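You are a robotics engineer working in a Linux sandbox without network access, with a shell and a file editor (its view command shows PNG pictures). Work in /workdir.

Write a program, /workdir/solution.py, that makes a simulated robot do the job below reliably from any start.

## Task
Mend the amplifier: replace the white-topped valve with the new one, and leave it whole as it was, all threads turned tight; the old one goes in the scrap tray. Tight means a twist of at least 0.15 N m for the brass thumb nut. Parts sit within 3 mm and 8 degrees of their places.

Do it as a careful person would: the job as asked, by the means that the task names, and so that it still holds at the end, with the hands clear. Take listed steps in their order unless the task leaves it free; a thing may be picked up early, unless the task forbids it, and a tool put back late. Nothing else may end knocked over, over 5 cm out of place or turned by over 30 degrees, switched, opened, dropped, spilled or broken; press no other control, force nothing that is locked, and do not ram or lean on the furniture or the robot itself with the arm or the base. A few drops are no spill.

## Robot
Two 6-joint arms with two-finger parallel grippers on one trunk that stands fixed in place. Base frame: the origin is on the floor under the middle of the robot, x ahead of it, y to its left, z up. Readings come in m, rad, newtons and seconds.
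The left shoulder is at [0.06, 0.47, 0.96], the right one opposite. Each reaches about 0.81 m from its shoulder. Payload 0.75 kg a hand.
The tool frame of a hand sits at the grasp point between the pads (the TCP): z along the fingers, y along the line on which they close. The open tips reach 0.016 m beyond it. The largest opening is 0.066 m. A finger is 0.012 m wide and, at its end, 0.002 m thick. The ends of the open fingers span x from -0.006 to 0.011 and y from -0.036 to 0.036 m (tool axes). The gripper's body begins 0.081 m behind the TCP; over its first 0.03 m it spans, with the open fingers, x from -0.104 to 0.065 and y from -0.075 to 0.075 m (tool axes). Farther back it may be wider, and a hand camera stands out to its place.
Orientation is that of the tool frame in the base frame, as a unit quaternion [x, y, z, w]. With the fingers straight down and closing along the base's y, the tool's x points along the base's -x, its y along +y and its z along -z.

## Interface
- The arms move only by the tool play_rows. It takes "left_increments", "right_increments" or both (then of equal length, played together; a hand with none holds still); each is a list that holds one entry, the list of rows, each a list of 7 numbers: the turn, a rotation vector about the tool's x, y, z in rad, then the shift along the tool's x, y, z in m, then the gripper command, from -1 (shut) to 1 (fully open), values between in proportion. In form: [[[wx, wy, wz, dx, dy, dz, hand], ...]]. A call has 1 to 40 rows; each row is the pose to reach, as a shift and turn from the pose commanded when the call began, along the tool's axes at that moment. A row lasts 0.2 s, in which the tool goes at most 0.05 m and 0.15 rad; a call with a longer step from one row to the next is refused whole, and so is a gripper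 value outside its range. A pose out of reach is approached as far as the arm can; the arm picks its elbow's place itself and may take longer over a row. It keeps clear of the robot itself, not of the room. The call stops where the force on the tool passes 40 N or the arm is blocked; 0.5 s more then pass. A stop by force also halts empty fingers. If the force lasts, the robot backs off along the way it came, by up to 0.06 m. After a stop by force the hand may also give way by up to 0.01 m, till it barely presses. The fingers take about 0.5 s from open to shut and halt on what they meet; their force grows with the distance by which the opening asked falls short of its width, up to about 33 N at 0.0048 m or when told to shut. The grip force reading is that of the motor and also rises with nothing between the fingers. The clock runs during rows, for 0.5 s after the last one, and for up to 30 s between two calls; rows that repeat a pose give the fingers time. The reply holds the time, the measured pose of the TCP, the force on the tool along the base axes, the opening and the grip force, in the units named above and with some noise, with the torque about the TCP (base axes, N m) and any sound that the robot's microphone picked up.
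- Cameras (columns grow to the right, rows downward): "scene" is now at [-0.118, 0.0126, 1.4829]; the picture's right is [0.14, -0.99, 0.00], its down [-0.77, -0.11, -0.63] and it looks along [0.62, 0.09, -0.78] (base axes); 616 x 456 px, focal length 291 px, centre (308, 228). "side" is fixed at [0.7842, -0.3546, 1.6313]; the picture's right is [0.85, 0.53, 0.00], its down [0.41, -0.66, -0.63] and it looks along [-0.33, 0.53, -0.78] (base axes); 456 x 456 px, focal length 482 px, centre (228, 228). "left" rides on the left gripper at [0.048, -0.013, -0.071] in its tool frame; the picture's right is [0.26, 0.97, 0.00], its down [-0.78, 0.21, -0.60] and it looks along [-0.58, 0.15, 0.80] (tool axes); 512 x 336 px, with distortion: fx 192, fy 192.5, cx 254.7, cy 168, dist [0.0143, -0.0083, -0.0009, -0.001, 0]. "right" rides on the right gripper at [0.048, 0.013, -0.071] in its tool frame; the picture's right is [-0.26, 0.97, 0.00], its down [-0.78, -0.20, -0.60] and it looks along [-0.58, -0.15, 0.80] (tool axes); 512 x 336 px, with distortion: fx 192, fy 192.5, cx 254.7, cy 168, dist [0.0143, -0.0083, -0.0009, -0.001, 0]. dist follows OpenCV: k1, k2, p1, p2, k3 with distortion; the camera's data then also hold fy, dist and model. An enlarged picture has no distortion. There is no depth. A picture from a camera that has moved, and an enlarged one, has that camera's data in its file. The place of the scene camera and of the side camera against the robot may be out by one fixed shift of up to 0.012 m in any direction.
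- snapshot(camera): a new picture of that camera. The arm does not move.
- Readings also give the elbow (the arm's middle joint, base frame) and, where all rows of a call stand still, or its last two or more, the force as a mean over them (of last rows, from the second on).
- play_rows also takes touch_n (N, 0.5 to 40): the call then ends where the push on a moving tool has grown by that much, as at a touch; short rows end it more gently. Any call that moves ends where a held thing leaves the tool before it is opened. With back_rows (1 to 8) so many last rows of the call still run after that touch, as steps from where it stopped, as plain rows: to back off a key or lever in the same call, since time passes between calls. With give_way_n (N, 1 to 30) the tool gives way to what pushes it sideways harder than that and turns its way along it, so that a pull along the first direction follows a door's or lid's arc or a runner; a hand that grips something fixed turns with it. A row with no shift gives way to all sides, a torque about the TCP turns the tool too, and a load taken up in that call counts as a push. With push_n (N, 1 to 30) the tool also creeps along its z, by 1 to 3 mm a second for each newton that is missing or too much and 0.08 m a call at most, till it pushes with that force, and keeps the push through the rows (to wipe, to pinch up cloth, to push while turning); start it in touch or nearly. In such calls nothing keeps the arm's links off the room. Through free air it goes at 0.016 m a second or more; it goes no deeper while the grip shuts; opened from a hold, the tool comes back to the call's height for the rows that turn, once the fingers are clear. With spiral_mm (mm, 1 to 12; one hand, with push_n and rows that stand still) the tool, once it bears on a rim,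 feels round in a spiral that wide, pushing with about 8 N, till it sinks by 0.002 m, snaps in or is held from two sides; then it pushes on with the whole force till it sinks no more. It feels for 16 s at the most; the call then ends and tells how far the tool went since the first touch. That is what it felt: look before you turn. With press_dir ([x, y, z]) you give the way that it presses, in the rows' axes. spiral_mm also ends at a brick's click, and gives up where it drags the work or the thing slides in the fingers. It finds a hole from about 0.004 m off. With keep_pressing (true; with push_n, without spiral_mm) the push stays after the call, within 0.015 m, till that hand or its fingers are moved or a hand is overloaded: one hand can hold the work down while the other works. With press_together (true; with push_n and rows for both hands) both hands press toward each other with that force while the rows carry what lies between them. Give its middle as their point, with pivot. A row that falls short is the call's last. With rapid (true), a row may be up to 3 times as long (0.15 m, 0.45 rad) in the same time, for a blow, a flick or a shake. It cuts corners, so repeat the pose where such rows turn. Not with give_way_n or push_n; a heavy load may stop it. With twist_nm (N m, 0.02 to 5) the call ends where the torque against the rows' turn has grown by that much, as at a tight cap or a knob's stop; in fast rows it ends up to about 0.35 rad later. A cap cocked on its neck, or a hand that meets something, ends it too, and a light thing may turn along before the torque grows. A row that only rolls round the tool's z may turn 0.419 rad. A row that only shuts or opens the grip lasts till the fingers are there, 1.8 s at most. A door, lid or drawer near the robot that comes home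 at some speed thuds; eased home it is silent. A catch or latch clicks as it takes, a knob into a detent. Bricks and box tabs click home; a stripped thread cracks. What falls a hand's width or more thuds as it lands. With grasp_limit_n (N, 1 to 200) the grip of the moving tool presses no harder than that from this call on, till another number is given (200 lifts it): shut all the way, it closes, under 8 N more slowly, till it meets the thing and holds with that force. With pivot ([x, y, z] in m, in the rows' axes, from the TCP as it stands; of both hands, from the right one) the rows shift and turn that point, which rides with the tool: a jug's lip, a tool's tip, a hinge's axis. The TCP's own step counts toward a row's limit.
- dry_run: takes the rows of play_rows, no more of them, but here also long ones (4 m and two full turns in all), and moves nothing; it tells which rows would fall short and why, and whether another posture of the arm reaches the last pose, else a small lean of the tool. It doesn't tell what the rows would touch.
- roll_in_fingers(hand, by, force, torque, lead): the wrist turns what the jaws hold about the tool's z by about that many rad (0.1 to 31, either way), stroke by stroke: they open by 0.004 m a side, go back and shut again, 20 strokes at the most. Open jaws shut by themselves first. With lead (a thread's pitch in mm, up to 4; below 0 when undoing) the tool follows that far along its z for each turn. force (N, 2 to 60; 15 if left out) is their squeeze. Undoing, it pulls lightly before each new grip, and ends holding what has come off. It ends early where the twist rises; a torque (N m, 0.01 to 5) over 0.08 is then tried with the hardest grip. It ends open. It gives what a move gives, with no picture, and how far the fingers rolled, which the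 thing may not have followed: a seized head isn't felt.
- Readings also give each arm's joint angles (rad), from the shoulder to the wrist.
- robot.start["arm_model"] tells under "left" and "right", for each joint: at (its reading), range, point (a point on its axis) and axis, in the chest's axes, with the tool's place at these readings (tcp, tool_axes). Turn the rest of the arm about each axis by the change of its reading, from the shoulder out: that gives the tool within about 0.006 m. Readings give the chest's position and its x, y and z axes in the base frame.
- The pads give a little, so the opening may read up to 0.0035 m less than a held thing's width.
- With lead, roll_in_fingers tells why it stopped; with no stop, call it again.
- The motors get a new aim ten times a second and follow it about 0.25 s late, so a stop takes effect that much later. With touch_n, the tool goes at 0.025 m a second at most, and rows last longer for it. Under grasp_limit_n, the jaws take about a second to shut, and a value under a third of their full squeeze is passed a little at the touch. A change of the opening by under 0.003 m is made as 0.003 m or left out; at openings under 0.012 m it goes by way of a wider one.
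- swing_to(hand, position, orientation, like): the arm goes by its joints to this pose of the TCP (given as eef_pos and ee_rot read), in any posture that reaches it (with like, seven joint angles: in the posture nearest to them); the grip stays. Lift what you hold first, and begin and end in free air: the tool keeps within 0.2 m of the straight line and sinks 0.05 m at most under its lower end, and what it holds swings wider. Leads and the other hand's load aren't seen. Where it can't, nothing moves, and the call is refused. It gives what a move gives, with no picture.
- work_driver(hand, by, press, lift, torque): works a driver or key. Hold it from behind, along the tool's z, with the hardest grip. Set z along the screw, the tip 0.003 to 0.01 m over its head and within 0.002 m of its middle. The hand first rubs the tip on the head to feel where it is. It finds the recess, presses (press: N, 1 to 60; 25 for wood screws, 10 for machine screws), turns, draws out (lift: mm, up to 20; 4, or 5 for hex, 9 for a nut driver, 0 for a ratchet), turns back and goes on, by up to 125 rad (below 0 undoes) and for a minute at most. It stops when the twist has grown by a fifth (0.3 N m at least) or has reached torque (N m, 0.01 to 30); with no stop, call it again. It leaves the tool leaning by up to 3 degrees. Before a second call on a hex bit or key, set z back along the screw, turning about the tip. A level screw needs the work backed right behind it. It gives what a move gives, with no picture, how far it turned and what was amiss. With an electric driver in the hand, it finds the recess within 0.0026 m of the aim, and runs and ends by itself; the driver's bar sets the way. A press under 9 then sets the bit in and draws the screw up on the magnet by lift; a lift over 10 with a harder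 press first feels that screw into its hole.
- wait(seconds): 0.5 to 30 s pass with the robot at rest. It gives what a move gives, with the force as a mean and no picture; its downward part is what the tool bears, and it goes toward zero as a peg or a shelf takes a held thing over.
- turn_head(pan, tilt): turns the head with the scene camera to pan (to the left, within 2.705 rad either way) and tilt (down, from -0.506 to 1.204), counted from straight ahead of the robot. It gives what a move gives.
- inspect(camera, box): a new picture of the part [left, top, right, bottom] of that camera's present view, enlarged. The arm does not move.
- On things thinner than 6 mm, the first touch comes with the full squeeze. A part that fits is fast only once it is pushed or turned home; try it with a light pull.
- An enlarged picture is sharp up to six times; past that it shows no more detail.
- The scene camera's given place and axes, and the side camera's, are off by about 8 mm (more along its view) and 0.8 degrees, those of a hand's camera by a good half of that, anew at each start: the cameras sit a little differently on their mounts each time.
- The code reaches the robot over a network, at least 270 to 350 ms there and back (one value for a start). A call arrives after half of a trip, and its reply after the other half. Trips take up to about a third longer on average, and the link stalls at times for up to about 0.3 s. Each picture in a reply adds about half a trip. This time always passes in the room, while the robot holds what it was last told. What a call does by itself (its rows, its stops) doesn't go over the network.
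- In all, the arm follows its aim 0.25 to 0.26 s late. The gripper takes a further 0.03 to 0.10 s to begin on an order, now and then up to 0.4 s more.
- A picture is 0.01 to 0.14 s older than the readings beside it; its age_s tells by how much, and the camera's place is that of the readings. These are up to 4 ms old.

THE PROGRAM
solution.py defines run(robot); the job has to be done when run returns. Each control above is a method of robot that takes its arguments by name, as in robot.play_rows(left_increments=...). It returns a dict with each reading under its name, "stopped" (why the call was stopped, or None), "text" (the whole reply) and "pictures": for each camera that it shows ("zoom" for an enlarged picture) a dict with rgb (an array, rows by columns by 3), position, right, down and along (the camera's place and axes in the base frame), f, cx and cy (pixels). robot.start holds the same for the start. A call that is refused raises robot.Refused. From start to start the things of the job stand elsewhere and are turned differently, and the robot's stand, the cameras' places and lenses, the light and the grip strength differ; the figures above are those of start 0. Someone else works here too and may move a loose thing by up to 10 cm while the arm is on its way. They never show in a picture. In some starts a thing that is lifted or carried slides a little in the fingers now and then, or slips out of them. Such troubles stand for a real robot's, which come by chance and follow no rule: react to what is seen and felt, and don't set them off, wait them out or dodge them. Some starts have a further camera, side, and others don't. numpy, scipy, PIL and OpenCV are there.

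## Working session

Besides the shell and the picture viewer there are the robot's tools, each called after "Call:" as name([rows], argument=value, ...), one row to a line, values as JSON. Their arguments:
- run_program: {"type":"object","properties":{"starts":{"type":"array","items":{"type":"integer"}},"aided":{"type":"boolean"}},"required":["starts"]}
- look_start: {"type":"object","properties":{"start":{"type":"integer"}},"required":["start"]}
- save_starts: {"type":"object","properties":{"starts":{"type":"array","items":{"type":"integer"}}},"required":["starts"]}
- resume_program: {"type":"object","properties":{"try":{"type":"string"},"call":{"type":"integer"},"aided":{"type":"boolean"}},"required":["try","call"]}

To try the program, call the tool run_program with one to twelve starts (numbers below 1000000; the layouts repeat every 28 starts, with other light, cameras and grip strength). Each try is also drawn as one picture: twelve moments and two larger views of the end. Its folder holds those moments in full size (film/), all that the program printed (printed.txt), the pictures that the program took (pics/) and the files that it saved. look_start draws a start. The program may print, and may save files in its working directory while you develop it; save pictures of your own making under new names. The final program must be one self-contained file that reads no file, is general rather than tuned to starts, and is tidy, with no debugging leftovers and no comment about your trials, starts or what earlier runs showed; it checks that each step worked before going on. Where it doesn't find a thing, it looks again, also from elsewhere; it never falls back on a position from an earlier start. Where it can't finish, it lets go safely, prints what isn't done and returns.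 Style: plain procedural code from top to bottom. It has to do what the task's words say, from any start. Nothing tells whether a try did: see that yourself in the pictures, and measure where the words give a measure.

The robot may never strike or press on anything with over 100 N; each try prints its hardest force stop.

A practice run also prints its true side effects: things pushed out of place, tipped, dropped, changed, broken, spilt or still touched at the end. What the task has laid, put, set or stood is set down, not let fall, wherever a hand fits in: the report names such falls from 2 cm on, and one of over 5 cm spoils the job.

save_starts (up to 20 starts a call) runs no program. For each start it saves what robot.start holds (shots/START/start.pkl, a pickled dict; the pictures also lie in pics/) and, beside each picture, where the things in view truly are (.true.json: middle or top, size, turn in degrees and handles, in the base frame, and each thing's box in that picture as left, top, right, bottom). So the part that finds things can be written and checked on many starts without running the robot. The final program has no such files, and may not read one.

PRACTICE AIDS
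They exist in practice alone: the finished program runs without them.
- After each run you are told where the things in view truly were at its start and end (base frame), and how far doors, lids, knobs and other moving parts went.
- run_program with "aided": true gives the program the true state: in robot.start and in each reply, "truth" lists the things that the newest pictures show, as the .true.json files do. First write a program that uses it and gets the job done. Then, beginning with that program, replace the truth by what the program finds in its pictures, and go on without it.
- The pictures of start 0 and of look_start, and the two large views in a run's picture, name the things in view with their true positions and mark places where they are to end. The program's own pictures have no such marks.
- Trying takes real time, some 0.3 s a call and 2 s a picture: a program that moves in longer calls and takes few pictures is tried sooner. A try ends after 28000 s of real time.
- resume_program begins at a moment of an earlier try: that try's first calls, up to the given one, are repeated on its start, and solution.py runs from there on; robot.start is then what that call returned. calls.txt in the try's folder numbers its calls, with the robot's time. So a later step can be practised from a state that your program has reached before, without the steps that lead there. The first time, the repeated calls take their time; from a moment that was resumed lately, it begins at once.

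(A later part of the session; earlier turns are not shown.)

View /workdir/v/m.png

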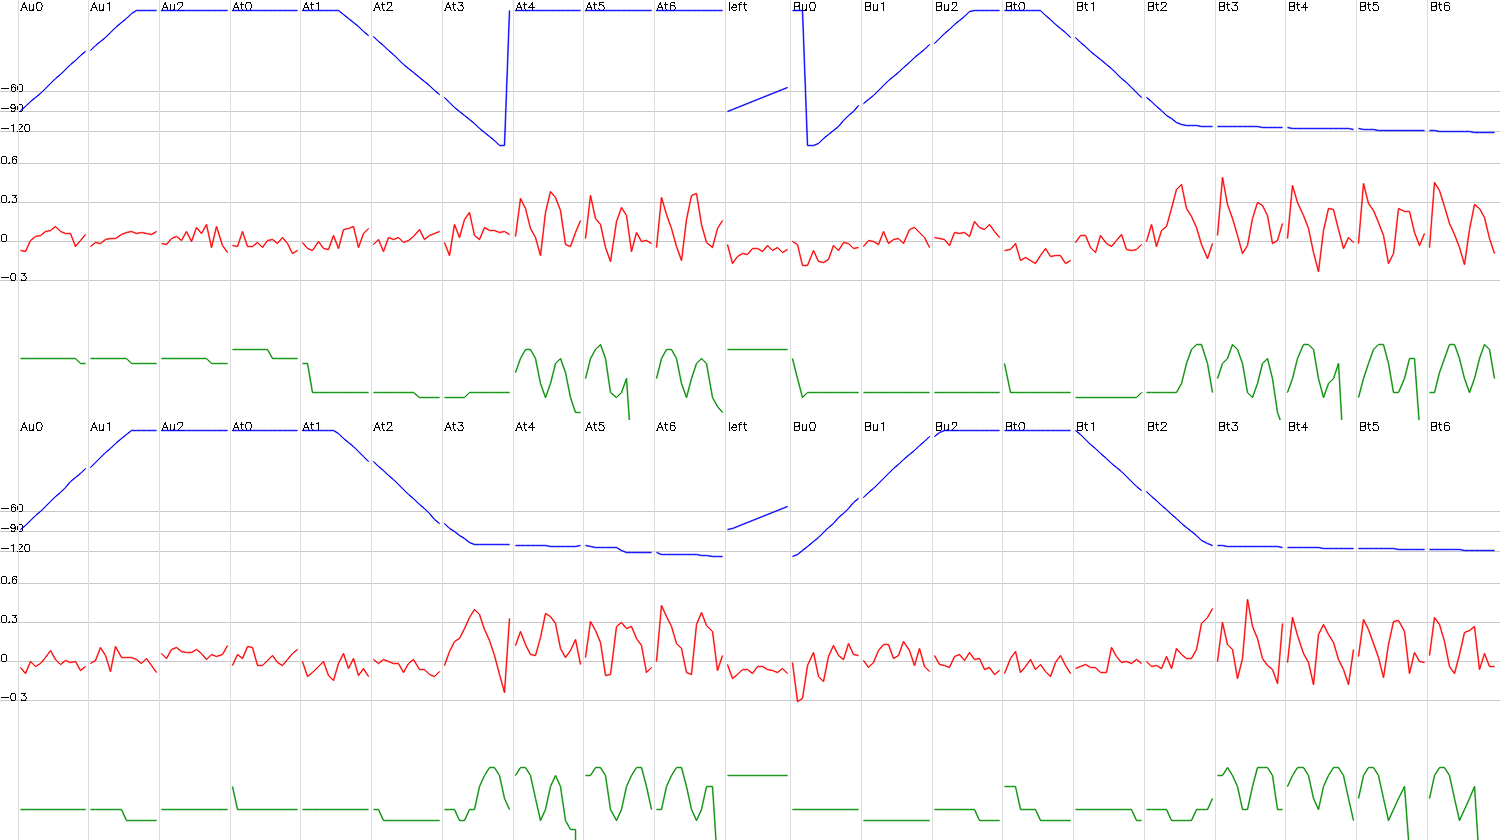

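```bash
cd /workdir && cat src/a_base.py
```

```text
"""Replaces the white-topped valve of the amplifier.

The left hand works on the amplifier; the right hand serves the scrap tray and fetches the new valve.
Things are located by fitting outlines of simple shape models to the hand cameras' pictures. Every look
at the amplifier also refines an estimate of the arms' joint errors, so all poses below are true ones.
Poses are 4x4 matrices, lengths are in metres.
"""
import cv2
import numpy as np
from scipy.spatial import ConvexHull
from scipy.spatial.transform import Rotation

inv, norm = np.linalg.inv, np.linalg.norm
UP = np.array([0.0, 0.0, 1.0])
DOWN = np.diag([-1.0, 1.0, -1.0])
JOINTS = [0, 1, 3, 4, 5, 6]
HOME_JOINTS = (0.8, 0.0, 1.8, 0.0, 1.3, 0.0)
STIFFNESS = np.array([100, 220, 220, 30, 40, 10])
USUAL_SAG = np.array([0, -0.006, -0.002, -0.003, 0, 0])
ROLL_LIMIT = 2.85
WRIST_NEAREST, WRIST_REACH = 0.18, 0.57
TRAVEL_HEIGHT, LOAD_HEIGHT = 1.0, 0.96
FINGER_TIP = 0.016
ROLLING_LEAN = np.radians(5.5)
SHORT_STROKE = np.radians(48)
TOP_GRIP_LEAN = np.radians(10)
CONVINCING = 0.66
EDGE_ERROR = 2.0
WHITE = 0.55
ATTEMPTS = 5
ALL_ROUND = np.radians(np.arange(-180, 180, 15))
SEEKING = [0.00045 * np.sqrt(k) * np.array([np.cos(2.4 * k), np.sin(2.4 * k)]) for k in range(14)]

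# Heights over the bench top, and places along the bar, in the amplifier's frame (x back, y along the bar).
BENCH_HEIGHT = 0.78
BOARD_TOP = 0.012
CHASSIS_TOP = 0.062
VALVE_SEAT = 0.055
SOCKET_TOP = 0.0663
BAR_TOP = 0.152
STUD_Y, STUD_LENGTH = 0.085, 0.015
SOCKET_Y = 0.032
PARKING_X, PARKING_Y, NUT_SPACING = 0.04, 0.197, 0.11

BAR_THICKNESS = 0.008
BAR_WIDTH = 0.038
DEEP_BAR_GRIP, SHALLOW_BAR_GRIP = 0.018, 0.0073
NUT_HEIGHT = 0.014
VALVE_LENGTH = 0.094
VALVE_RADIUS = 0.015
TRAY_DEPTH = 0.026
THREAD = 0.006
PITCH = 0.001
TIGHTENING_TORQUE = 0.3
LIGHT_GRIP, FIRM_GRIP, FULL_GRIP = 8, 20, 200

# Colour changes from the outside to the inside of an outline.
RED, YELLOW, BLUE, GREEN = (1, -1, 0), (1, 1, -2), (0, -1, 1), (-1, 1, 0)
ANY, DULL, BRIGHT, DARK = (0, 0, 0), (0, -1, 0), (1, 1, 1), (-1, -1, -1)

world = {}


class Trouble(Exception):
    """A step that could not be done."""


# ---------------------------------------------------------------- geometry

def rotation(vector):
    return Rotation.from_rotvec(vector).as_matrix()


def rotation_vector(matrix):
    return Rotation.from_matrix(matrix).as_rotvec()


def frame(position=(0, 0, 0), axes=np.eye(3)):
    pose = np.eye(4)
    pose[:3, :3], pose[:3, 3] = axes, position
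    return pose


def spin(angle):
    return frame(axes=rotation(UP * angle))


def apply(pose, points):
    return np.asarray(points, float) @ pose[:3, :3].T + pose[:3, 3]


def raised(pose, height):
    return frame(UP * height) @ pose


def turned_about(pose, vector, centre):
    axes = rotation(vector)
    return frame(centre - axes @ centre, axes) @ pose


def difference(goal, pose):
    """The shift and the turn that take pose to goal."""
    return np.r_[goal[:3, 3] - pose[:3, 3], rotation_vector(goal[:3, :3] @ pose[:3, :3].T)]


def between(start, goal, share):
    step = difference(goal, start) * share
    return frame(start[:3, 3] + step[:3], rotation(step[3:]) @ start[:3, :3])


def unit(vector):
    return np.asarray(vector, float) / max(norm(vector), 1e-12)


def tilt_between(a, b):
    """The smallest turn that takes direction a to direction b."""
    return unit(np.cross(a, b)) * np.arctan2(norm(np.cross(a, b)), np.dot(a, b))


def backed(pose, distance):
    """A tool pose, drawn back along its fingers."""
    return pose @ frame((0, 0, -distance))


def squared(pose, across):
    """The pose of a round thing, spun about its own z until its y is as near as can be to across."""
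    return pose @ spin(heading(across @ pose[:3, :3]) - np.pi / 2)


def heading(direction):
    return np.arctan2(direction[1], direction[0])


def wrap(angle):
    return (angle + np.pi) % (2 * np.pi) - np.pi


def on_amplifier(x=0.0, y=0.0, z=0.0):
    return world["amplifier"] @ frame((x, y, z))


# ---------------------------------------------------------------- shape models

def part(points, cue=ANY, solid=True, weight=1.0, above=-np.inf):
    """A convex piece of a model. Solid pieces hide others; weight 0 leaves its own outline unused."""
    points = np.array(points, float)
    return {"points": points, "cue": unit(cue), "weight": weight, "above": above,
            "faces": np.unique(ConvexHull(points).equations.round(6), axis=0) if solid else None}


def lathe(profile, x=0.0, y=0.0):
    angles = np.arange(40) * 2 * np.pi / 40
    return np.vstack([np.c_[x + r * np.cos(angles), y + r * np.sin(angles), np.full(40, z)] for r, z in profile])


def slab(xs, ys, zs, radius=0.0):
    (x0, x1), (y0, y1) = sorted(xs), sorted(ys)
    corners = [(x1 - radius, y1 - radius), (x0 + radius, y1 - radius),
               (x0 + radius, y0 + radius), (x1 - radius, y0 + radius)]
    arc = np.linspace(0, np.pi / 2, 6 if radius else 1)
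    return np.array([(x + radius * np.cos(a + k * np.pi / 2), y + radius * np.sin(a + k * np.pi / 2), z)
                     for z in zs for k, (x, y) in enumerate(corners) for a in arc])


def placed(pose, model):
    """The model's pieces, carried into the frame in which pose is given."""
    return [dict(p, points=apply(pose, p["points"]), faces=None if p["faces"] is None else p["faces"] @ inv(pose))
            for p in model]


def corners_of(model):
    return np.vstack([piece["points"] for piece in model])


def screens(model):
    return [dict(p, weight=0) for p in model if p["faces"] is not None]


def marks(model, cues):
    """The model with other colour changes to look for; None leaves a piece's outline out."""
    return [dict(p, cue=unit(cue or ANY), weight=float(cue is not None)) for p, cue in zip(model, cues)]


def finger_tips(opening):
    sections = [((-0.0013, 0.0086), (0.0, 0.0018), FINGER_TIP), ((-0.0154, 0.0166), (0.0038, 0.0194), -0.024)]
    return [part([(x, side * (opening / 2 + y), z) for xs, ys, z in sections for x in xs for y in ys],
                 DARK, above=-0.023) for side in (-1, 1)]


def whole_fingers(opening):
    sections = [((-0.0015, 0.009), (0.0, 0.002), FINGER_TIP), ((-0.028, 0.03), (0.005, 0.05), -0.055)]
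    return [part([(x, side * (opening / 2 + y), z) for xs, ys, z in sections for x in xs for y in ys], weight=0)
            for side in (-1, 1)]


def hand_points(opening):
    """Points over the fingers' outsides, their rail, the block and camera beside it and the wrist, in the tool's frame."""
    fingers = [(0.0035 + x * (0.005 + 0.28 * back), side * (opening / 2 + 0.002 + 0.44 * back), FINGER_TIP - back)
               for back in np.arange(0, 0.09, 0.01) for x in (-1, 0, 1) for side in (-1, 1)]
    rail = np.mgrid[-0.032:0.032:5j, -0.075:0.075:11j, -0.072:-0.11:2j].reshape(3, -1).T
    block = np.mgrid[-0.104:-0.04:5j, -0.025:0.025:4j, -0.081:-0.12:2j].reshape(3, -1).T
    return np.vstack([fingers, rail, block, lathe([(0.018, -0.06)], 0.048)[::4], lathe([(0.06, -0.16), (0.06, -0.2)])[::3]])


# The origins of nut, bar and tray lie in the middle of their tops, a valve's at the end of its spigot.
NUT = [part(lathe([(0.01205, 0)]), solid=False, weight=2),
       part(lathe([(0.00336, 0)]), solid=False, weight=2),
       part(lathe([(0.0121, 0), (0.0121, -0.0101)]), YELLOW, weight=0.2),
       part(lathe([(0.00336, -0.0139)]), solid=False, weight=2),
       part(lathe([(0.0065, -0.0139)]), solid=False),
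       part(lathe([(0.007, -0.0101), (0.007, -0.0132)])),
       part(lathe([(0.012, -0.01)]), solid=False, weight=0.3)]
BAR = [part(slab((-0.019, 0.019), (-0.098, 0.098), (-BAR_THICKNESS, 0), 0.006), RED),
       *(part(lathe([(0.0133, 0)], 0, y), GREEN, solid=False) for y in (-SOCKET_Y, SOCKET_Y))]
VALVE_ENDS = [part(lathe([(0.0156, 0.0134), (0.0156, 0.0281)]), weight=2),
              part(lathe([(0.01425, 0.0703), (0.01425, 0.0825), (0.0135, 0.086), (0.0125, 0.0885), (0.0099, 0.091),
                          (0.005, 0.0931), (0.001, 0.0938)])),
              part(lathe([(0.002, 0.0012), (0.0036, 0.003), (0.0036, 0.0134)]), weight=0.3)]
OLD_VALVE = VALVE_ENDS + [part(lathe([(0.0141, 0.0281), (0.0141, 0.0703)]), weight=0.2)]
NEW_VALVE = VALVE_ENDS + [*(part(lathe([(0.01226, z - 0.0005), (0.01226, z + 0.0005)]), BRIGHT) for z in (0.0341, 0.0659)),
                          part(lathe([(0.0078, 0.0341), (0.0078, 0.0659)]), weight=0.3)]
TRAY = [part(slab((-0.065, 0.065), (-0.0375, 0.0375), [0], 0.008), solid=False),
        part(slab((-0.0624, 0.0624), (-0.0349, 0.0349), [0], 0.006), solid=False, weight=0.5),
        part(slab((-0.065, 0.065), (-0.0375, 0.0375), (-0.03, 0), 0.008), YELLOW, solid=False)]
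DECK = [part(slab((-0.035, 0.115), (-0.1252, 0.1252), [CHASSIS_TOP]), solid=False),
        *(part(lathe([(0.017, CHASSIS_TOP), (0.0181, SOCKET_TOP)], 0, y), BRIGHT) for y in (-SOCKET_Y, SOCKET_Y))]
HOLES = [part(lathe([(0.0044, SOCKET_TOP)]), DARK, solid=False),
         *(part(lathe([(0.0016, SOCKET_TOP)], x, y), DARK, solid=False) for x, y, _ in lathe([(0.0089, 0)])[::5])]
BACK_ROW = [part(lathe([(0.0138, 0.1097)], 0.0848), BRIGHT, solid=False, weight=0.5),
            part(lathe([(0.0138, 0.109), (0.0138, CHASSIS_TOP)], 0.0848), weight=0),
            *(part(slab((0.065, 0.095), ys, [0.1214]), solid=False, weight=0.5) for ys in ((-0.1, -0.04), (0.04, 0.11))),
            *(part(slab((0.055, 0.105), ys, (CHASSIS_TOP, 0.12)), weight=0) for ys in ((-0.1, -0.04), (0.04, 0.11)))]
POSTS = [part(lathe(profile, 0, y), solid=len(profile) > 1, weight=weight) for y in (-STUD_Y, STUD_Y)
         for profile, weight in (([(0.005, CHASSIS_TOP), (0.005, BAR_TOP - BAR_THICKNESS)], 1),
                                 ([(0.003, BAR_TOP - BAR_THICKNESS), (0.003, 0.1575), (0.002, 0.1588)], 1),
                                 ([(0.0019, 0.159)], 1))]

# Heights on which a loose thing may lie, each with the corners of its extent, in the amplifier's frame.
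LEVELS = [(BOARD_TOP, (-1, -1), (1, 1)), (CHASSIS_TOP, (-0.04, -0.13), (0.12, 0.13)), (BAR_TOP, (-0.04, -0.11), (0.11, 0.11))]

# Boxes that the hands keep out of, as lowest and highest corners in the amplifier's frame.
KEEP_OUT = [((-1, -1, -1), (1, 1, -0.003)),                     # the bench
            ((-0.08, -0.28, -1), (0.14, 0.26, BOARD_TOP - 0.003)),
            ((0.063, -0.237, -1), (0.107, -0.193, 0.026)),      # the board's valve stand
            ((-0.05, -0.1, -1), (0.0, 0.1, 0.045)),             # the knobs
            ((-0.035, -0.125, -1), (0.115, 0.125, CHASSIS_TOP - 0.003)),
            ((0.055, -0.11, -1), (0.105, 0.11, 0.122)),         # the transformers
            ((-0.005, -0.09, -1), (0.005, -0.08, 0.16)),        # the posts
            ((-0.005, 0.08, -1), (0.005, 0.09, 0.16)),
            ((0.15, -0.17, -1), (1, 1, 0.1)),                   # whatever stands behind the board
            ((-0.06, 0.288, -1), (1, 1, 0.27))]                 # or to its left


def amplifier_model():
    """The amplifier with the parts that are on it now."""
    model = DECK + BACK_ROW + POSTS
    for side in (-1, 1):
        if side in world["valves"]:
            model += placed(frame((0, side * SOCKET_Y, VALVE_SEAT)), marks(OLD_VALVE, [ANY, ANY, None, None]))
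        else:
            model += placed(frame((0, side * SOCKET_Y, 0)), HOLES)
    if world["bar on"]:
        model += placed(frame((0, 0, BAR_TOP)), BAR)
    for side in world["nuts"]:
        model += placed(frame((0, side * STUD_Y, BAR_TOP + NUT_HEIGHT)), NUT)
    return model
```

```bash
cd /workdir && cat src/c_motion.py
```

```text
# ---------------------------------------------------------------- the arms

def kinematics(arm, joints):
    """The tool pose that the robot reads at these joint angles, and its Jacobian."""
    pose, axes, points = world["chest"], [], []
    for angle, (at, axis, point) in zip(joints, arm["joints"]):
        axes.append(pose[:3, :3] @ axis)
        points.append(apply(pose, point))
        pose = pose @ turned_about(np.eye(4), axis * (angle - at), point)
    pose = pose @ arm["tool"]
    return pose, np.c_[np.cross(axes, pose[:3, 3] - np.array(points)), axes].T


def joints_for(arm, pose, joints):
    """The joint angles, near the given ones, that come nearest to a pose."""
    for _ in range(80):
        reached, jacobian = kinematics(arm, joints)
        error = difference(pose, reached)
        if norm(error) < 1e-5:
            break
        step = np.linalg.solve(jacobian.T @ jacobian + (1e-6 + 0.05 * norm(error[:3])) * np.eye(6), jacobian.T @ error)
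        joints = joints + step * min(1, 0.3 / np.abs(step).max())
    return joints


def reading(arm, name):
    return world["reply"][f"{arm['name']}_{name}"]


def read_pose(arm):
    return frame(reading(arm, "eef_pos"), Rotation.from_quat(reading(arm, "ee_rot")).as_matrix())


def read_joints(arm):
    return joints_for(arm, read_pose(arm), np.array(reading(arm, "joint angles"))[JOINTS])


def true_pose(arm, joints=None):
    error = world["errors"][arm["errors"]]
    return frame(error[6:]) @ kinematics(arm, (read_joints(arm) if joints is None else joints) + error[:6])[0]


def true_joints_for(arm, pose, joints):
    error = world["errors"][arm["errors"]]
    joints = joints_for(arm, frame(-error[6:]) @ pose, joints + error[:6]) - error[:6]
    if norm(difference(pose, true_pose(arm, joints))) > 0.001:
        raise Trouble(f"a pose is out of the {arm['name']} arm's reach")
    return joints


def picture_pose(picture):
    axes = np.array([picture["right"], picture["down"], picture["along"]]).T
    return frame(picture["position"], Rotation.from_matrix(axes).as_matrix())


def set_up(robot):
    """Reads the arms' build. The errors are the amplifier's place and turn, then 6 joints and a shift an arm."""
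    start = robot.start
    world.update({"robot": robot, "reply": start, "errors": np.zeros(22), "doubt": np.zeros((22, 22)),
                  "chest": frame(start["chest position"]), "valves": {-1, 1}, "nuts": {-1, 1}, "bar on": True,
                  "amplifier": None, "heard": "", "mishaps": 0, "chance": np.random.default_rng(0)})
    for name, errors in (("left", slice(4, 13)), ("right", slice(13, 22))):
        model = start["arm_model"][name]
        arm = world[name] = {
            "name": name, "errors": errors, "grip": 1.0, "thing": None, "held": None,
            "joints": [(model["at"][j], unit(model["axis"][j]), np.array(model["point"][j])) for j in JOINTS],
            "ranges": np.array(model["range"])[JOINTS], "shoulder": apply(world["chest"], model["point"][1]),
            "tool": frame(model["tcp"], Rotation.from_matrix(np.array(model["tool_axes"]).T).as_matrix()),
            "sag": USUAL_SAG, "new here": True}
        arm["roll sense"] = np.sign(arm["joints"][5][1] @ arm["tool"][:3, 2])
        arm["given mount"] = arm["mount"] = inv(read_pose(arm)) @ picture_pose(start["pictures"][name])
        arm["aim"], jacobian = kinematics(arm, read_joints(arm))
        at_tip = np.c_[jacobian[:3], np.eye(3)] / 0.005
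        spread = np.array([0.025, 0.01, 0.01, 0.05, 0.035, 0.04, 0.004, 0.004, 0.003])
        world["doubt"][errors, errors] = inv(np.diag(spread ** -2) + at_tip.T @ at_tip)


def play(arm, aims, **options):
    """Plays commanded poses as rows; returns why the call was cut short, or None."""
    rows, last = [], np.zeros(3)
    for aim in aims:
        step = inv(arm["aim"]) @ aim
        turn = rotation_vector(step[:3, :3])
        last = min((turn + unit(turn) * 2 * np.pi * k for k in (-1, 0, 1)), key=lambda v: norm(v - last))
        rows.append([float(value) for value in (*last, *step[:3, 3], arm["grip"])])
    reply = world["reply"] = world["robot"].play_rows(**{arm["name"] + "_increments": [rows]}, **options)
    stop = reply["stopped"] or ("out of reach" if "out of reach" in reply["text"] else None)
    arm["aim"] = read_pose(arm) if stop else aims[-1]
    world["heard"] += str(reply.get("heard", ""))
    said(arm, stop)  #DEV
    thing = arm["thing"]
    if thing and reading(arm, "width") < max(thing["width"] - 0.008, thing["width"] / 2):
        lose(arm)
        raise Trouble(f"the {thing['name']} slipped out of the fingers")
    return stop


def lose(arm):
    arm["thing"].update(pose=true_pose(arm) @ arm["held"], lost=True)
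    arm["thing"] = None


def stretch_of(arm):
    """How far out from the shoulder the hand is."""
    return norm((apply(read_pose(arm), (0, 0, -0.1)) - arm["shoulder"])[:2])


def slack(arm):
    """How far each joint's command has to lead it, beyond its sag, before friction lets it move."""
    return np.array([0.0025, 0.017 + (stretch_of(arm) - 0.39) * 0.035, 0.007, 0.002, 0.003, 0.003])


def follow(arm, path, free=True):
    """Leads the joints along a path. In free air, what is left over at its end tells how the joints sag."""
    lead, band, aims = joints_for(arm, arm["aim"], path[0]) - path[0], slack(arm), [arm["aim"]]
    travel = np.abs(path[-1] - path[0])
    least = np.where(travel > 0.0015, np.minimum(0.0015, 0.3 * travel / len(path)), 0.0015)
    for before, after in zip(path, path[1:]):
        way = np.sign(after - before) * (np.abs(after - before) > least)
        lead = np.where(way != 0, arm["sag"] + way * band, np.clip(lead, arm["sag"] - band / 2, arm["sag"] + band / 2))
        last, aim = aims[-1], kinematics(arm, after + lead)[0]
        step = difference(aim, last)
        count = int(max(norm(step[:3]) / 0.048, norm(step[3:]) / 0.145)) + 1
        aims += [between(last, aim, (k + 1) / count) for k in range(count)]
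    aims = aims[1:] + aims[-1:]
    for first in range(0, len(aims), 40):
        stop = play(arm, aims[first:first + 40])
        if stop:
            return stop
    if free:
        joints = read_joints(arm)
        lead = joints_for(arm, arm["aim"], joints) - joints
        moved = (joints - path[0]) * way > 0.003
        sag = np.where(moved, arm["sag"] + 0.7 * (lead - way * band - arm["sag"]),
                       np.clip(arm["sag"], lead - band, lead + band))
        arm["sag"] = np.clip(sag, USUAL_SAG - 0.018, USUAL_SAG + 0.018)
    return None


def route(arm, goal, stride=0.04, joints=None):
    """Joint angles along the straight way to a pose; the wrist rolls the way round that its range allows."""
    path = [read_joints(arm) if joints is None else joints]
    start = true_pose(arm, path[0])
    tilt = tilt_between(start[:3, 2], goal[:3, 2])
    unrolled = frame(goal[:3, 3], rotation(tilt) @ start[:3, :3])
    count = int(max(norm(goal[:3, 3] - start[:3, 3]) / stride, norm(tilt) / 0.12)) + 1
    for k in range(count):
        path.append(true_joints_for(arm, between(start, unrolled, (k + 1) / count), path[-1]))
    path = np.array(path)
    roll_left = rotation_vector(unrolled[:3, :3].T @ goal[:3, :3])[2]
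    path[:, 5] = np.linspace(path[0, 5], wrap(path[-1, 5] + arm["roll sense"] * roll_left), len(path))
    if ((path[1:] < arm["ranges"][:, 0] + 0.03) | (path[1:] > arm["ranges"][:, 1] - 0.03)).any():
        raise Trouble(f"a pose is beyond the {arm['name']} arm's joints")
    return path


def correction(arm, error, costs):
    """The joint step that makes good a small error of the hand; joints that stick more have higher costs."""
    care = np.diag([1, 1, 1, 0.05, 0.05, 0.05])
    system = np.vstack([care @ kinematics(arm, read_joints(arm))[1], np.diag(costs)])
    return np.linalg.lstsq(system, np.r_[care @ error, np.zeros(6)], rcond=None)[0]


def move(arm, goal, stride=0.04, within=None, height_within=0.0015):
    """Goes to a pose through free air; with within, it is corrected until it is that near sideways."""
    for tries_left in (2, 1, 0):
        start = true_pose(arm)
        stop = follow(arm, route(arm, goal, min(stride, 0.02) if arm["thing"] else stride))
        if not stop:
            break
        if not tries_left or (tries_left == 1 and norm(difference(true_pose(arm), start)) < 0.01):
            raise Trouble(f"the {arm['name']} arm was stopped: {stop}")
    for _ in range(6 if within else 0):
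        error = difference(goal, true_pose(arm))
        if norm(error[:2]) < within and abs(error[2]) < height_within and norm(error[3:]) < 0.02:
            break
        joints = read_joints(arm)
        follow(arm, [joints, joints + correction(arm, error, (0.01, 0.03, 0.08, 0.03, 0.01, 0.003))])
    if within: log('move', _, np.round(difference(goal, true_pose(arm)) * 1e3, 1))  #DEV


def nudge(arm, shift, stride=0.004):
    """Shifts a hand that may be touching something, and returns how far it got along that way."""
    start = true_pose(arm)
    follow(arm, route(arm, frame(shift) @ start, stride), free=False)
    return difference(true_pose(arm), start)[:3] @ unit(shift)


def within_reach(arm, pose):
    """The pose, shifted toward or away from the shoulder as far as the arm's reach demands."""
    wrist = apply(pose, (0, 0, -0.2)) - arm["shoulder"]
    radius = np.clip(norm(wrist[:2]), WRIST_NEAREST, np.sqrt(WRIST_REACH ** 2 - wrist[2] ** 2))
    return frame((radius - norm(wrist[:2])) * unit(wrist * (1, 1, 0))) @ pose


def hang(arm, pose):
    """How far the fingertips, or what they hold, reach below a tool pose."""
    points = [(0, 0, FINGER_TIP)]
    if arm["thing"]:
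        points = np.vstack([points, apply(arm["held"], corners_of(arm["thing"]["model"]))])
    return pose[2, 3] - apply(pose, points)[:, 2].min()


def aloft(arm, pose):
    """The pose, raised to the height at which the hand and its load travel."""
    height = max(TRAVEL_HEIGHT, LOAD_HEIGHT + hang(arm, pose))
    return within_reach(arm, raised(pose, height - pose[2, 3])) if pose[2, 3] < height - 0.01 else pose


def home_pose(arm):
    return reaching(arm, arm["shoulder"] * (1, 0.5, 1) + (0.26, 0, 0.1), 0)


def passable(arm, joints, *poses):
    """Whether the arm can go from these joint angles through the poses in turn."""
    try:
        for pose in poses:
            joints = route(arm, pose, 0.1, joints)[-1]
    except Trouble:
        return False
    return abs(joints[5]) < 2.93


def travel(arm, goal):
    """Goes up, across and down to a pose, by way of the home pose if the straight way is barred."""
    start = true_pose(arm)
    if norm((goal - start)[:2, 3]) > 0.03 or norm(difference(goal, start)[3:]) > 0.3:
        stations = [aloft(arm, start), aloft(arm, goal)]
        if not passable(arm, read_joints(arm), *stations, goal):
            log('via home')  #DEV
            stations.insert(1, home_pose(arm))
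        for pose in stations:
            if pose is not start and pose is not goal:
                move(arm, pose)
    move(arm, goal)


def stand_by(arm):
    """Takes a hand up and to its own side, out of the other's way."""
    pose = reaching(arm, arm["shoulder"] * (1, 0.65, 1) + (0.24, 0, 0.14), 0)
    if norm(difference(pose, true_pose(arm))) > 0.06:
        travel(arm, pose)


def obstacles(arm, point):
    """The boxes that a hand at work at a point keeps out of, each as a frame and its lowest and highest corners."""
    boxes = KEEP_OUT + [((-0.015, y - 0.015, -1), (0.015, y + 0.015, 0.15)) for y in np.multiply(list(world["valves"]), SOCKET_Y)]
    if world["bar on"]:
        boxes += [((-0.019, -0.098, -1), (0.019, 0.098, BAR_TOP + NUT_HEIGHT * bool(world["nuts"])))]
    found = [(world["amplifier"], *box) for box in boxes]
    for thing in (world["tray"], world["bar"], *world["nut"].values()):
        if not thing["lost"] and thing is not arm["thing"]:
            corners = corners_of(thing["model"])
            low, high, local = corners.min(axis=0), corners.max(axis=0), apply(inv(thing["pose"]), point)
            if norm(local - np.clip(local, low, high)) > 0.014:
                found.append((thing["pose"], low, high))
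    return found


def crowding(arm, pose, opening):
    """How deep the hand, with a margin round it, would reach into each obstacle at a pose or on its way there."""
    points = hand_points(opening)
    margin = np.clip(0.002 + 0.15 * (FINGER_TIP - points[:, 2]), 0, 0.014)
    points, depths = apply(pose, [points, points - (0, 0, 0.04)]), []
    for place, low, high in obstacles(arm, pose[:3, 3]):
        local = apply(inv(place), points)
        depths.append((np.minimum(local - low, high - local).min(axis=2) + margin).max().clip(0))
    return np.array(depths)


def choose(arm, options, opening, run_up=0.045):
    """The best of some (cost, tool pose) options that the arm reaches, counting strain and crowding against them.

    After mishaps, chance has a say, so that the same way is not tried again and again.
    """
    ranked = []
    for cost, pose in options:
        wrist = apply(pose, (0, 0, -0.2)) - arm["shoulder"]
        strain = max(norm(wrist) - WRIST_REACH, WRIST_NEAREST - norm(wrist[:2]), 0)
        if strain < 0.015:
            depths = crowding(arm, pose, opening)
            if depths.max() < 0.02:
                cost += 0.4 * world["mishaps"] * world["chance"].random()
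                ranked.append((cost + 30 * strain + 150 * depths @ (1 + depths / 0.005), pose))
    home = true_joints_for(arm, home_pose(arm), np.array(HOME_JOINTS))
    for cost, pose in sorted(ranked, key=lambda option: option[0])[:250]:
        if passable(arm, home, aloft(arm, pose), pose, backed(pose, run_up), aloft(arm, backed(pose, run_up))):
            log('chose', np.round(cost, 2), 'lean', np.round(np.degrees(np.arccos(np.clip(-pose[2, 2], -1, 1)))), 'yaw', np.round(np.degrees(heading(pose[:3, 1])) - 90), 'crowding', {k: round(d * 1e3, 1) for k, d in enumerate(crowding(arm, pose, opening)) if d})  #DEV
            return pose
    raise Trouble(f"the {arm['name']} arm finds no way to get there")


def advance(arm, goal, way=-UP):
    """Creeps toward a pose along the line through it, the wrist making up for what the arm strays sideways.

    Returns whether something held the hand back.
    """
    distance, give = difference(goal, true_pose(arm))[:3] @ way, 0.011 * stretch_of(arm)
    tip = arm["held"] if arm["thing"] else np.eye(4)
    joints, trim, least = read_joints(arm), np.zeros(6), 0.002
    for left in np.linspace(distance, 0, max(int(distance / 0.0025), 0) + 2)[1:]:
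        station = frame(-left * way) @ goal
        before, joints = joints, true_joints_for(arm, station, joints) + trim
        stop = follow(arm, [before, joints], free=False)
        error = difference(station @ tip, true_pose(arm) @ tip)
        lag = error[:3] @ way
        astray = np.r_[error[:3] - lag * way, error[3:] @ way * way]
        trim = np.clip(trim + 0.6 * correction(arm, astray, (0.3, 0.3, 0.3, 0.01, 0.01, 0.003)), -0.02, 0.02)
        least = min(least, max(lag, -0.001))
        DEV.setdefault('lags', []).append('%.1f(%.1f,%.1f)' % (lag * 1e3, *(astray[:2] * 1e3)))  #DEV
        if stop or lag > least + give:
            log('   lags', *DEV.pop('lags'), reading(arm, 'force'))  #DEV
            return True
    log('   lags (no touch)', *DEV.pop('lags'))  #DEV
    return False


def holding(arm, point, yaw):
    """The tool pose that has the held thing upright at a point, with the hand at that yaw."""
    tool = inv(arm["held"])
    return frame(point) @ spin(yaw + np.pi / 2 - heading(tool[:3, 1])) @ tool


def relaxed_aim(arm):
    return kinematics(arm, read_joints(arm) + arm["sag"])[0]


def press(arm, force):
    """Presses straight down for a moment, by leading each joint as far as its stiffness needs for that force."""
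    joints = read_joints(arm)
    lead = -force * kinematics(arm, joints)[1][2] / STIFFNESS
    play(arm, [kinematics(arm, joints + arm["sag"] + share * lead)[0] for share in (0.3, 0.65, 1, 1)])
    log('pressed', force, reading(arm, 'force'), world['heard'])  #DEV
    play(arm, [between(arm["aim"], relaxed_aim(arm), share) for share in (0.35, 0.7, 1)])


def open_hand(arm, opening):
    arm["grip"], arm["thing"] = float(np.clip(opening / 0.033 - 1, -1, 1)), None
    play(arm, [relaxed_aim(arm)] * 3)


def shut_hand(arm, force):
    """Shuts the fingers and returns how far apart they stay."""
    arm["grip"] = -1.0
    play(arm, [relaxed_aim(arm)] * 5, grasp_limit_n=force)
    return reading(arm, "width")


def roll(arm, angle, step=0.4, **options):
    """Rolls the wrist about the tool's z, which is clockwise seen from above."""
    count = int(abs(angle) / step) + 1
    return play(arm, [arm["aim"] @ spin(angle * min(k + 1, count) / count) for k in range(count + 1)], **options)


def roll_to(arm, joint_angle, **options):
    return roll(arm, arm["roll sense"] * (joint_angle - joints_for(arm, arm["aim"], read_joints(arm))[5]), **options)


def outward(arm, point):
    return unit((point - arm["shoulder"]) * (1, 1, 0))


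def reaching(arm, point, yaw, distance=0.0):
    """The tool that far short of a point, fingers down and leaning outward as far as the arm's reach demands.

    At yaw 0 the camera is on the robot's side.
    """
    point = np.asarray(point, float)
    for lean in np.radians(np.arange(61)):
        axes = rotation(np.cross(outward(arm, point), UP) * lean) @ rotation(UP * yaw) @ DOWN
        if norm(point - (0.2 + distance) * axes[:, 2] - arm["shoulder"]) <= WRIST_REACH:
            break
    return backed(frame(point, axes), distance)


# ---------------------------------------------------------------- looking with the hands

def photograph(arm, target=None, width=300, subject=None):
    """A picture from a hand's camera: the whole view, or a part of that width around a point.

    The fingers hide what is behind them, and so does a held thing unless it is the subject.
    """
    box = [0, 0, 512, 336]
    if target is not None:
        whole = {"pose": true_pose(arm) @ arm["mount"], "f": 192.0, "centre": np.array([256, 168])}
        half = np.array([width, width * 336 / 512]) / 2
        middle = np.clip(project(whole, np.asarray(target, float)), half, (512, 336) - half)
        box = [int(value) for value in (*(middle - half), *(middle + half))]
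    picture = world["robot"].inspect(camera=arm["name"], box=box)
    truth(picture)  #DEV
    picture = picture["pictures"]["zoom"]
    joints = joints_for(arm, picture_pose(picture) @ inv(arm["given mount"]), read_joints(arm))
    tool, in_the_way = true_pose(arm, joints), whole_fingers(reading(arm, "width"))
    if arm["thing"] and arm["thing"] is not subject:
        in_the_way += screens(placed(arm["held"], arm["thing"]["model"]))
    return {"image": picture["rgb"].astype(np.float32), "pose": tool @ arm["mount"], "f": picture["f"],
            "centre": np.array([picture["cx"], picture["cy"]]), "joints": joints, "tool": tool,
            "screens": placed(tool, in_the_way)}


def look_at(arm, point, distance, turn=0.0):
    """Points the hand just short of a point, which its camera then sees between the fingers."""
    yaw, aside = heading(outward(arm, point)) + turn, frame((0.22 * distance, 0, 0))
    options = [(abs(extra), reaching(arm, point, yaw + extra, distance) @ aside) for extra in np.arange(-1.5, 1.6, 0.5)]
    travel(arm, choose(arm, options, 0.066, 0.0))


def calibrate_camera(arm):
    """Finds how the camera sits on the hand from its view of the open fingers, against changing backgrounds."""
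    brightest, model = 0, finger_tips(reading(arm, "width"))
    for turn in (0, -0.7, -0.7, -0.7, 2.8, 0.7):
        if turn:
            roll(arm, turn)
        camera = photograph(arm, apply(true_pose(arm), (0, 0.003, 0)), 280)
        brightest = np.maximum(brightest, camera["image"])
        camera.update(image=brightest, pose=arm["given mount"], screens=[])
        guesses = [slide(camera, frame(camera["pose"][:3, 2] * depth), model, 0.01)
                   for depth in np.arange(-0.018, 0.0181, 0.003)]
        pose, quality = fit(camera, max(guesses, key=lambda g: g[1])[0], model, (0.005, 0.006))
        log('fingers', arm['name'], quality, pose[:3, 3] * 1e3, np.degrees(rotation_vector(pose[:3, :3])))  #DEV
        if quality > 0.95 or (turn == 0.7 and quality > 0.7):
            arm["mount"] = inv(pose) @ arm["given mount"]
            return
    raise Trouble(f"the {arm['name']} camera does not show its fingers clearly")


def correct_errors(arm, camera, seen):
    """One Kalman step on the amplifier's place and the arm's errors, from where the arm saw the amplifier."""
    tool, amplifier, errors, doubt = camera["tool"], world["amplifier"], world["errors"], world["doubt"]
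    effect = np.zeros((6, 22))
    effect[:3, :3] = -np.eye(3)
    effect[:, 3] = -np.r_[np.cross(UP, tool[:3, 3] - amplifier[:3, 3]), UP]
    effect[:, arm["errors"]] = np.c_[kinematics(arm, camera["joints"])[1], np.eye(6)[:, :3]]
    doubt[arm["errors"], arm["errors"]] += np.diag([0.002] * 6 + [0.0006] * 3) ** 2
    noise = np.diag([0.0002] * 3 + [0.003] * 3) ** 2 + uncertainty(camera, seen, amplifier_model(), tool[:3, 3])
    gain = doubt @ effect.T @ inv(effect @ doubt @ effect.T + noise)
    surprise = difference(amplifier @ inv(seen) @ tool, tool)
    log('surprise', np.round(surprise[:3] * 1e3, 1), np.round(np.degrees(surprise[3:]), 2), 'sd', np.round(np.sqrt(np.diag(noise))[:3] * 1e3, 2))  #DEV
    step = gain @ surprise
    errors += step
    doubt -= gain @ effect @ doubt
    world["amplifier"] = frame(step[:3]) @ amplifier @ spin(step[3])
    camera_shift = true_pose(arm, camera["joints"]) @ inv(tool)
    camera.update(tool=camera_shift @ tool, pose=camera_shift @ camera["pose"],
                  screens=placed(camera_shift, camera["screens"]))


def sight_amplifier(arm, camera, reach):
    """Corrects the arm's errors from a picture of the amplifier; returns whether that showed it well enough."""
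    model, middle = amplifier_model(), apply(inv(world["amplifier"]), camera["tool"][:3, 3])
    keep(camera, 'amp', state=(set(world['valves']), set(world['nuts']), world['bar on']))  #DEV
    guesses = (world["amplifier"], slide(camera, world["amplifier"], model, reach)[0])
    fits = [fit(camera, guess, model, (reach / 10, reach / 2), middle) for guess in guesses]
    pose, quality = max(fits, key=lambda f: f[1])
    show([camera], pose, model, quality)  #DEV
    log('amp', np.round(quality, 2))  #DEV
    if quality > 0.72:
        correct_errors(arm, camera, pose)
    return quality > 0.72


def spot_amplifier(camera, point):
    """Searches a picture for the red bar and the chassis around a point; returns the amplifier's pose or None."""
    postures, fits = [spin(angle) for angle in np.radians(np.arange(-60, 61, 4))], [(None, 0.72)]
    for model, height in ((BAR, BAR_TOP), (placed(frame(-CHASSIS_TOP * UP), DECK), CHASSIS_TOP)):
        for guess in candidates(camera, model, postures, np.r_[point[:2], BENCH_HEIGHT + height], 0.6, 2, 0.002):
            thing = {"model": amplifier_model(), "middle": (0, 0, height), "slants": [0], "turns": [0]}
            fits.append(settle(camera, thing, raised(guess, -height), (0.02, 0.08)))
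            log('spot amp', np.round(fits[-1][1], 2))  #DEV
            if fits[-1][1] > 0.85:
                return fits[-1][0]
    return max(fits, key=lambda f: f[1])[0]


def find_amplifier(arm):
    """Looks for the amplifier from one place after another, beginning where it was last seen."""
    points = [(x, y, BENCH_HEIGHT + 0.1) for x, y in ((0.42, 0.12), (0.5, 0.16), (0.34, 0.05), (0.45, 0.28), (0.42, -0.04))]
    if world["amplifier"] is not None:
        points.insert(0, on_amplifier(0.02, 0, 0.1)[:3, 3])
    for point in points:
        yaw = heading(outward(arm, point)) / 2
        travel(arm, within_reach(arm, reaching(arm, point, yaw, 0.24) @ frame((0.04, 0, 0))))
        camera = photograph(arm)
        keep(camera, 'findamp')  #DEV
        pose = spot_amplifier(camera, point)
        if pose is None:
            continue
        if world["amplifier"] is None or not arm["new here"]:
            world["amplifier"] = turned_about(pose, tilt_between(pose[:3, 2], UP), camera["tool"][:3, 3])
            world["doubt"][:4], world["doubt"][:, :4] = 0, 0
            world["doubt"][:4, :4] = np.diag([0.03, 0.03, 0.03, 0.2]) ** 2
        correct_errors(arm, camera, pose)
        arm["new here"] = False
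        return
    raise Trouble("the amplifier was not found")
```

```bash
cd /workdir && cat src/g_run.py && cat dev.py | head -120 && cat ed.py
```

```text
# ---------------------------------------------------------------- the job

def calibrate_cameras():
    for arm, point in ((world["right"], (0.3, -0.3, 1.1)), (world["left"], (0.36, 0.12, 1.11))):
        move(arm, reaching(arm, point, 0))
        calibrate_camera(arm)


def survey():
    """Lets each hand see the amplifier, which ties both arms to it."""
    left, right = world["left"], world["right"]
    stand_by(right)
    find_amplifier(left)
    stand_by(left)
    find_amplifier(right)
    look_at(right, on_amplifier(0.02, -0.1, 0.08)[:3, 3], 0.2, -0.6)
    sight_amplifier(right, photograph(right), 0.03)
    stand_by(right)


def check_the_whole():
    """A last look at both nuts."""
    for side in (1, -1):
        go_to_nut(world["left"], world["nut"][side])


def free_hands():
    """Opens each empty hand and draws it back from whatever it is near."""
    for arm in (world["left"], world["right"]):
        if not arm["thing"] and true_pose(arm)[2, 3] < TRAVEL_HEIGHT + 0.05:
            open_hand(arm, max(reading(arm, "width"), 0.046))
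            move(arm, backed(true_pose(arm), 0.045), 0.015)


def empty_hand(arm):
    """Sets down what a hand still holds at its resting place."""
    if arm["thing"]:
        {"nut": park_nut, "bar": park_bar}.get(arm["thing"]["name"], lay_aside)(arm)


def lower_and_let_go(arm):
    """Sets down what a hand still holds on whatever is straight below."""
    if arm["thing"]:
        advance(arm, raised(true_pose(arm), BENCH_HEIGHT - true_pose(arm)[2, 3]))
        let_go(arm)


def attempt(step, *arguments):
    """Runs a step; returns what went wrong, or None."""
    try:
        step(*arguments)
    except (Trouble, world["robot"].Refused) as trouble:
        log('TROUBLE', step.__name__, trouble)  #DEV
        return str(trouble)
    return None


def work(steps):
    """Takes the steps in order, each again after a mishap; returns the names of those that are not done."""
    for index, (name, *step) in enumerate(steps):
        for mishaps in range(ATTEMPTS):
            world["mishaps"] = mishaps
            log('STEP', name)  #DEV
            trouble = attempt(*step)
            if trouble is None:
                checkpoint(name.replace(' ', '_'))  #DEV
                break
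            print(f"{name}: {trouble}")
            attempt(free_hands)
        else:
            return [name for name, *_ in steps[index:]]
    return []


STEPS = [("calibrate the cameras", calibrate_cameras),
         ("find the amplifier", survey),
         ("take off the left nut", take_off_nut, 1),
         ("take off the right nut", take_off_nut, -1),
         ("take off the bar", take_off_bar),
         ("scrap the old valve", scrap_old_valve),
         ("fit the new valve", fit_new_valve),
         ("put on the bar", put_on_bar),
         ("put on the right nut", put_on_nut, -1),
         ("put on the left nut", put_on_nut, 1),
         ("check the whole", check_the_whole)]


def run(robot):
    set_up(robot)
    list_things()
    not_done = work(STEPS)
    for arm in (world["left"], world["right"]):
        for step in (empty_hand, lower_and_let_go, stand_by):
            attempt(step, arm)
    print("Not done: " + ", ".join(not_done) if not_done else "The amplifier is mended.")


# ======================= dev harness
import pickle, os
np.set_printoptions(precision=4, suppress=True, linewidth=200)
DEV = {'seen': set(), 'n': 0, 'shots': 0, 'truth': {}, 'show': True}
def log(*a): print(f"[{DEV['n']} t{world['reply']['clock']:.0f}]", *a, file=open('log.txt', 'a'))
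def said(arm, stop):
    t = ' | '.join(l for l in world['reply']['text'].split('\n') if l and not l.startswith(('left_', 'right_', 'chest', 'head', 'clock', 'left joints', 'right joints', 'Played', 'played')))
    if t.strip() and t not in DEV.setdefault('seen', set()) or stop: log('SAID', arm['name'], stop, '::', t[:400])
    if not stop and 'sound' not in t.lower(): DEV['seen'].add(t)
def truth(r):
    DEV['last'] = r.get('truth', [])
    for t in r.get('truth', []): DEV['truth'][t['name']] = [u for u in r['truth'] if u['name'] == t['name']]
def tr(*names):
    return [(t['name'][:6], t.get('centre'), t.get('yaw'), t.get('tilt')) for t in DEV.get('last', []) if t['name'] in names]
def state(arm, tag=''):
    p = inv(world['amplifier']) @ true_pose(arm)
    log(tag, arm['name'][0], 'p', np.round(p[:3, 3] * 1e3, 1), 'q6 %.2f' % read_joints(arm)[5], 'lead', np.round((joints_for(arm, arm['aim'], read_joints(arm)) - read_joints(arm)) * 1e3).astype(int), 'F', reading(arm, 'force'), 'T', reading(arm, 'torque'), 'w', reading(arm, 'width'), reading(arm, 'finger_force'))
def overlay(camera, pose, model, s=1.5):
    im = cv2.resize((255 * (camera['image'][..., ::-1] / 255) ** .8).astype(np.uint8), None, fx=s, fy=s, interpolation=cv2.INTER_CUBIC)
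    P, n, c, w = outline(camera, pose, model)
    if len(P):
        uv = project(camera, P); off, w = find_edges(camera, uv, n, c, 2)
        for q, o, a in zip(uv, off, w):
            cv2.circle(im, tuple(np.round(((q + .5) * s - .5) * 16).astype(int).tolist()), 14, (0, 255, 0) if abs(o) < 1 and a > .3 else (255, 0, 255), -1, cv2.LINE_AA, 4)
    return im
def show(cameras, pose, model, quality):
    if not DEV['show']: return
    for camera in cameras:
        im = overlay(camera, pose, model); cv2.putText(im, 'q%.2f' % quality, (5, im.shape[0] - 8), 0, .6, (0, 255, 255), 2)
        DEV['shots'] += 1; cv2.imwrite(f"f{DEV['n']:04d}_{DEV['shots']:03d}.jpg", im, [1, 88])
def keep(camera, tag, **more):
    pickle.dump(dict(camera=dict(camera, image=camera['image'].astype(np.uint8)), amplifier=world.get('amplifier'), truth=DEV.get('last'), **more), open(f"k{DEV['n']:04d}_{tag}.pkl", 'wb'))
def checkpoint(name):
    pickle.dump(({k: v for k, v in world.items() if k != 'robot'}, DEV['n']), open(f'cp_{name}.pkl', 'wb')); log('CHECKPOINT', name)
def restore(robot, path):
    w, DEV['n'] = pickle.load(open(path, 'rb')); world.update(w); world['robot'] = robot; world.setdefault('mishaps', 0); world.setdefault('chance', np.random.default_rng(0))
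class Counted:
    def __init__(s, r): s.r = r; s.start = r.start; s.Refused = r.Refused
    def __getattr__(s, k):
        f = getattr(s.r, k)
        def g(**kw):
            out = f(**kw); DEV['n'] += 1; return out
        return g

def side_view(side):
    st = world['robot'].start['pictures']['scene'] if 'scene0' not in world else world['scene0']
    cam = {'pose': picture_pose(st), 'f': st['f'], 'centre': np.array([st['cx'], st['cy']])}
    u, v = project(cam, seat(side, 0.04)[:3, 3])
    p = world['robot'].inspect(camera='scene', box=[int(u - 30), int(v - 26), int(u + 30), int(v + 19)])['pictures']['zoom']
    cv2.imwrite(f"s{DEV['n']:04d}.jpg", p['rgb'][..., ::-1])

def fresh():
    old = {k: world[k] for k in ('nut', 'bar', 'tray', 'old valve', 'new valve')}
    list_things()
    for k, o in old.items():
        for a, b in ([(o[s], world['nut'][s]) for s in (-1, 1)] if k == 'nut' else [(o, world[k])]):
            b.update({x: a[x] for x in ('pose', 'lost', 'height') if x in a})
            for arm in (world['left'], world['right']):
                if arm['thing'] is a: arm['thing'] = b
def sub(p,a,b):
    p='/workdir/src/'+p if '/' not in p else p
    s=open(p).read(); assert s.count(a)>=1,(p,a); open(p,'w').write(s.replace(a,b))
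def span(p,a,b,new):
    p='/workdir/src/'+p if '/' not in p else p
    s=open(p).read(); i=s.index(a); j=s.index(b,i) if b else len(s); open(p,'w').write(s[:i]+new+s[j:])
A,B,C,D,E,F,G='a_base.py b_vision.py c_motion.py d_things.py e_nuts.py f_valves.py g_run.py'.split()
```

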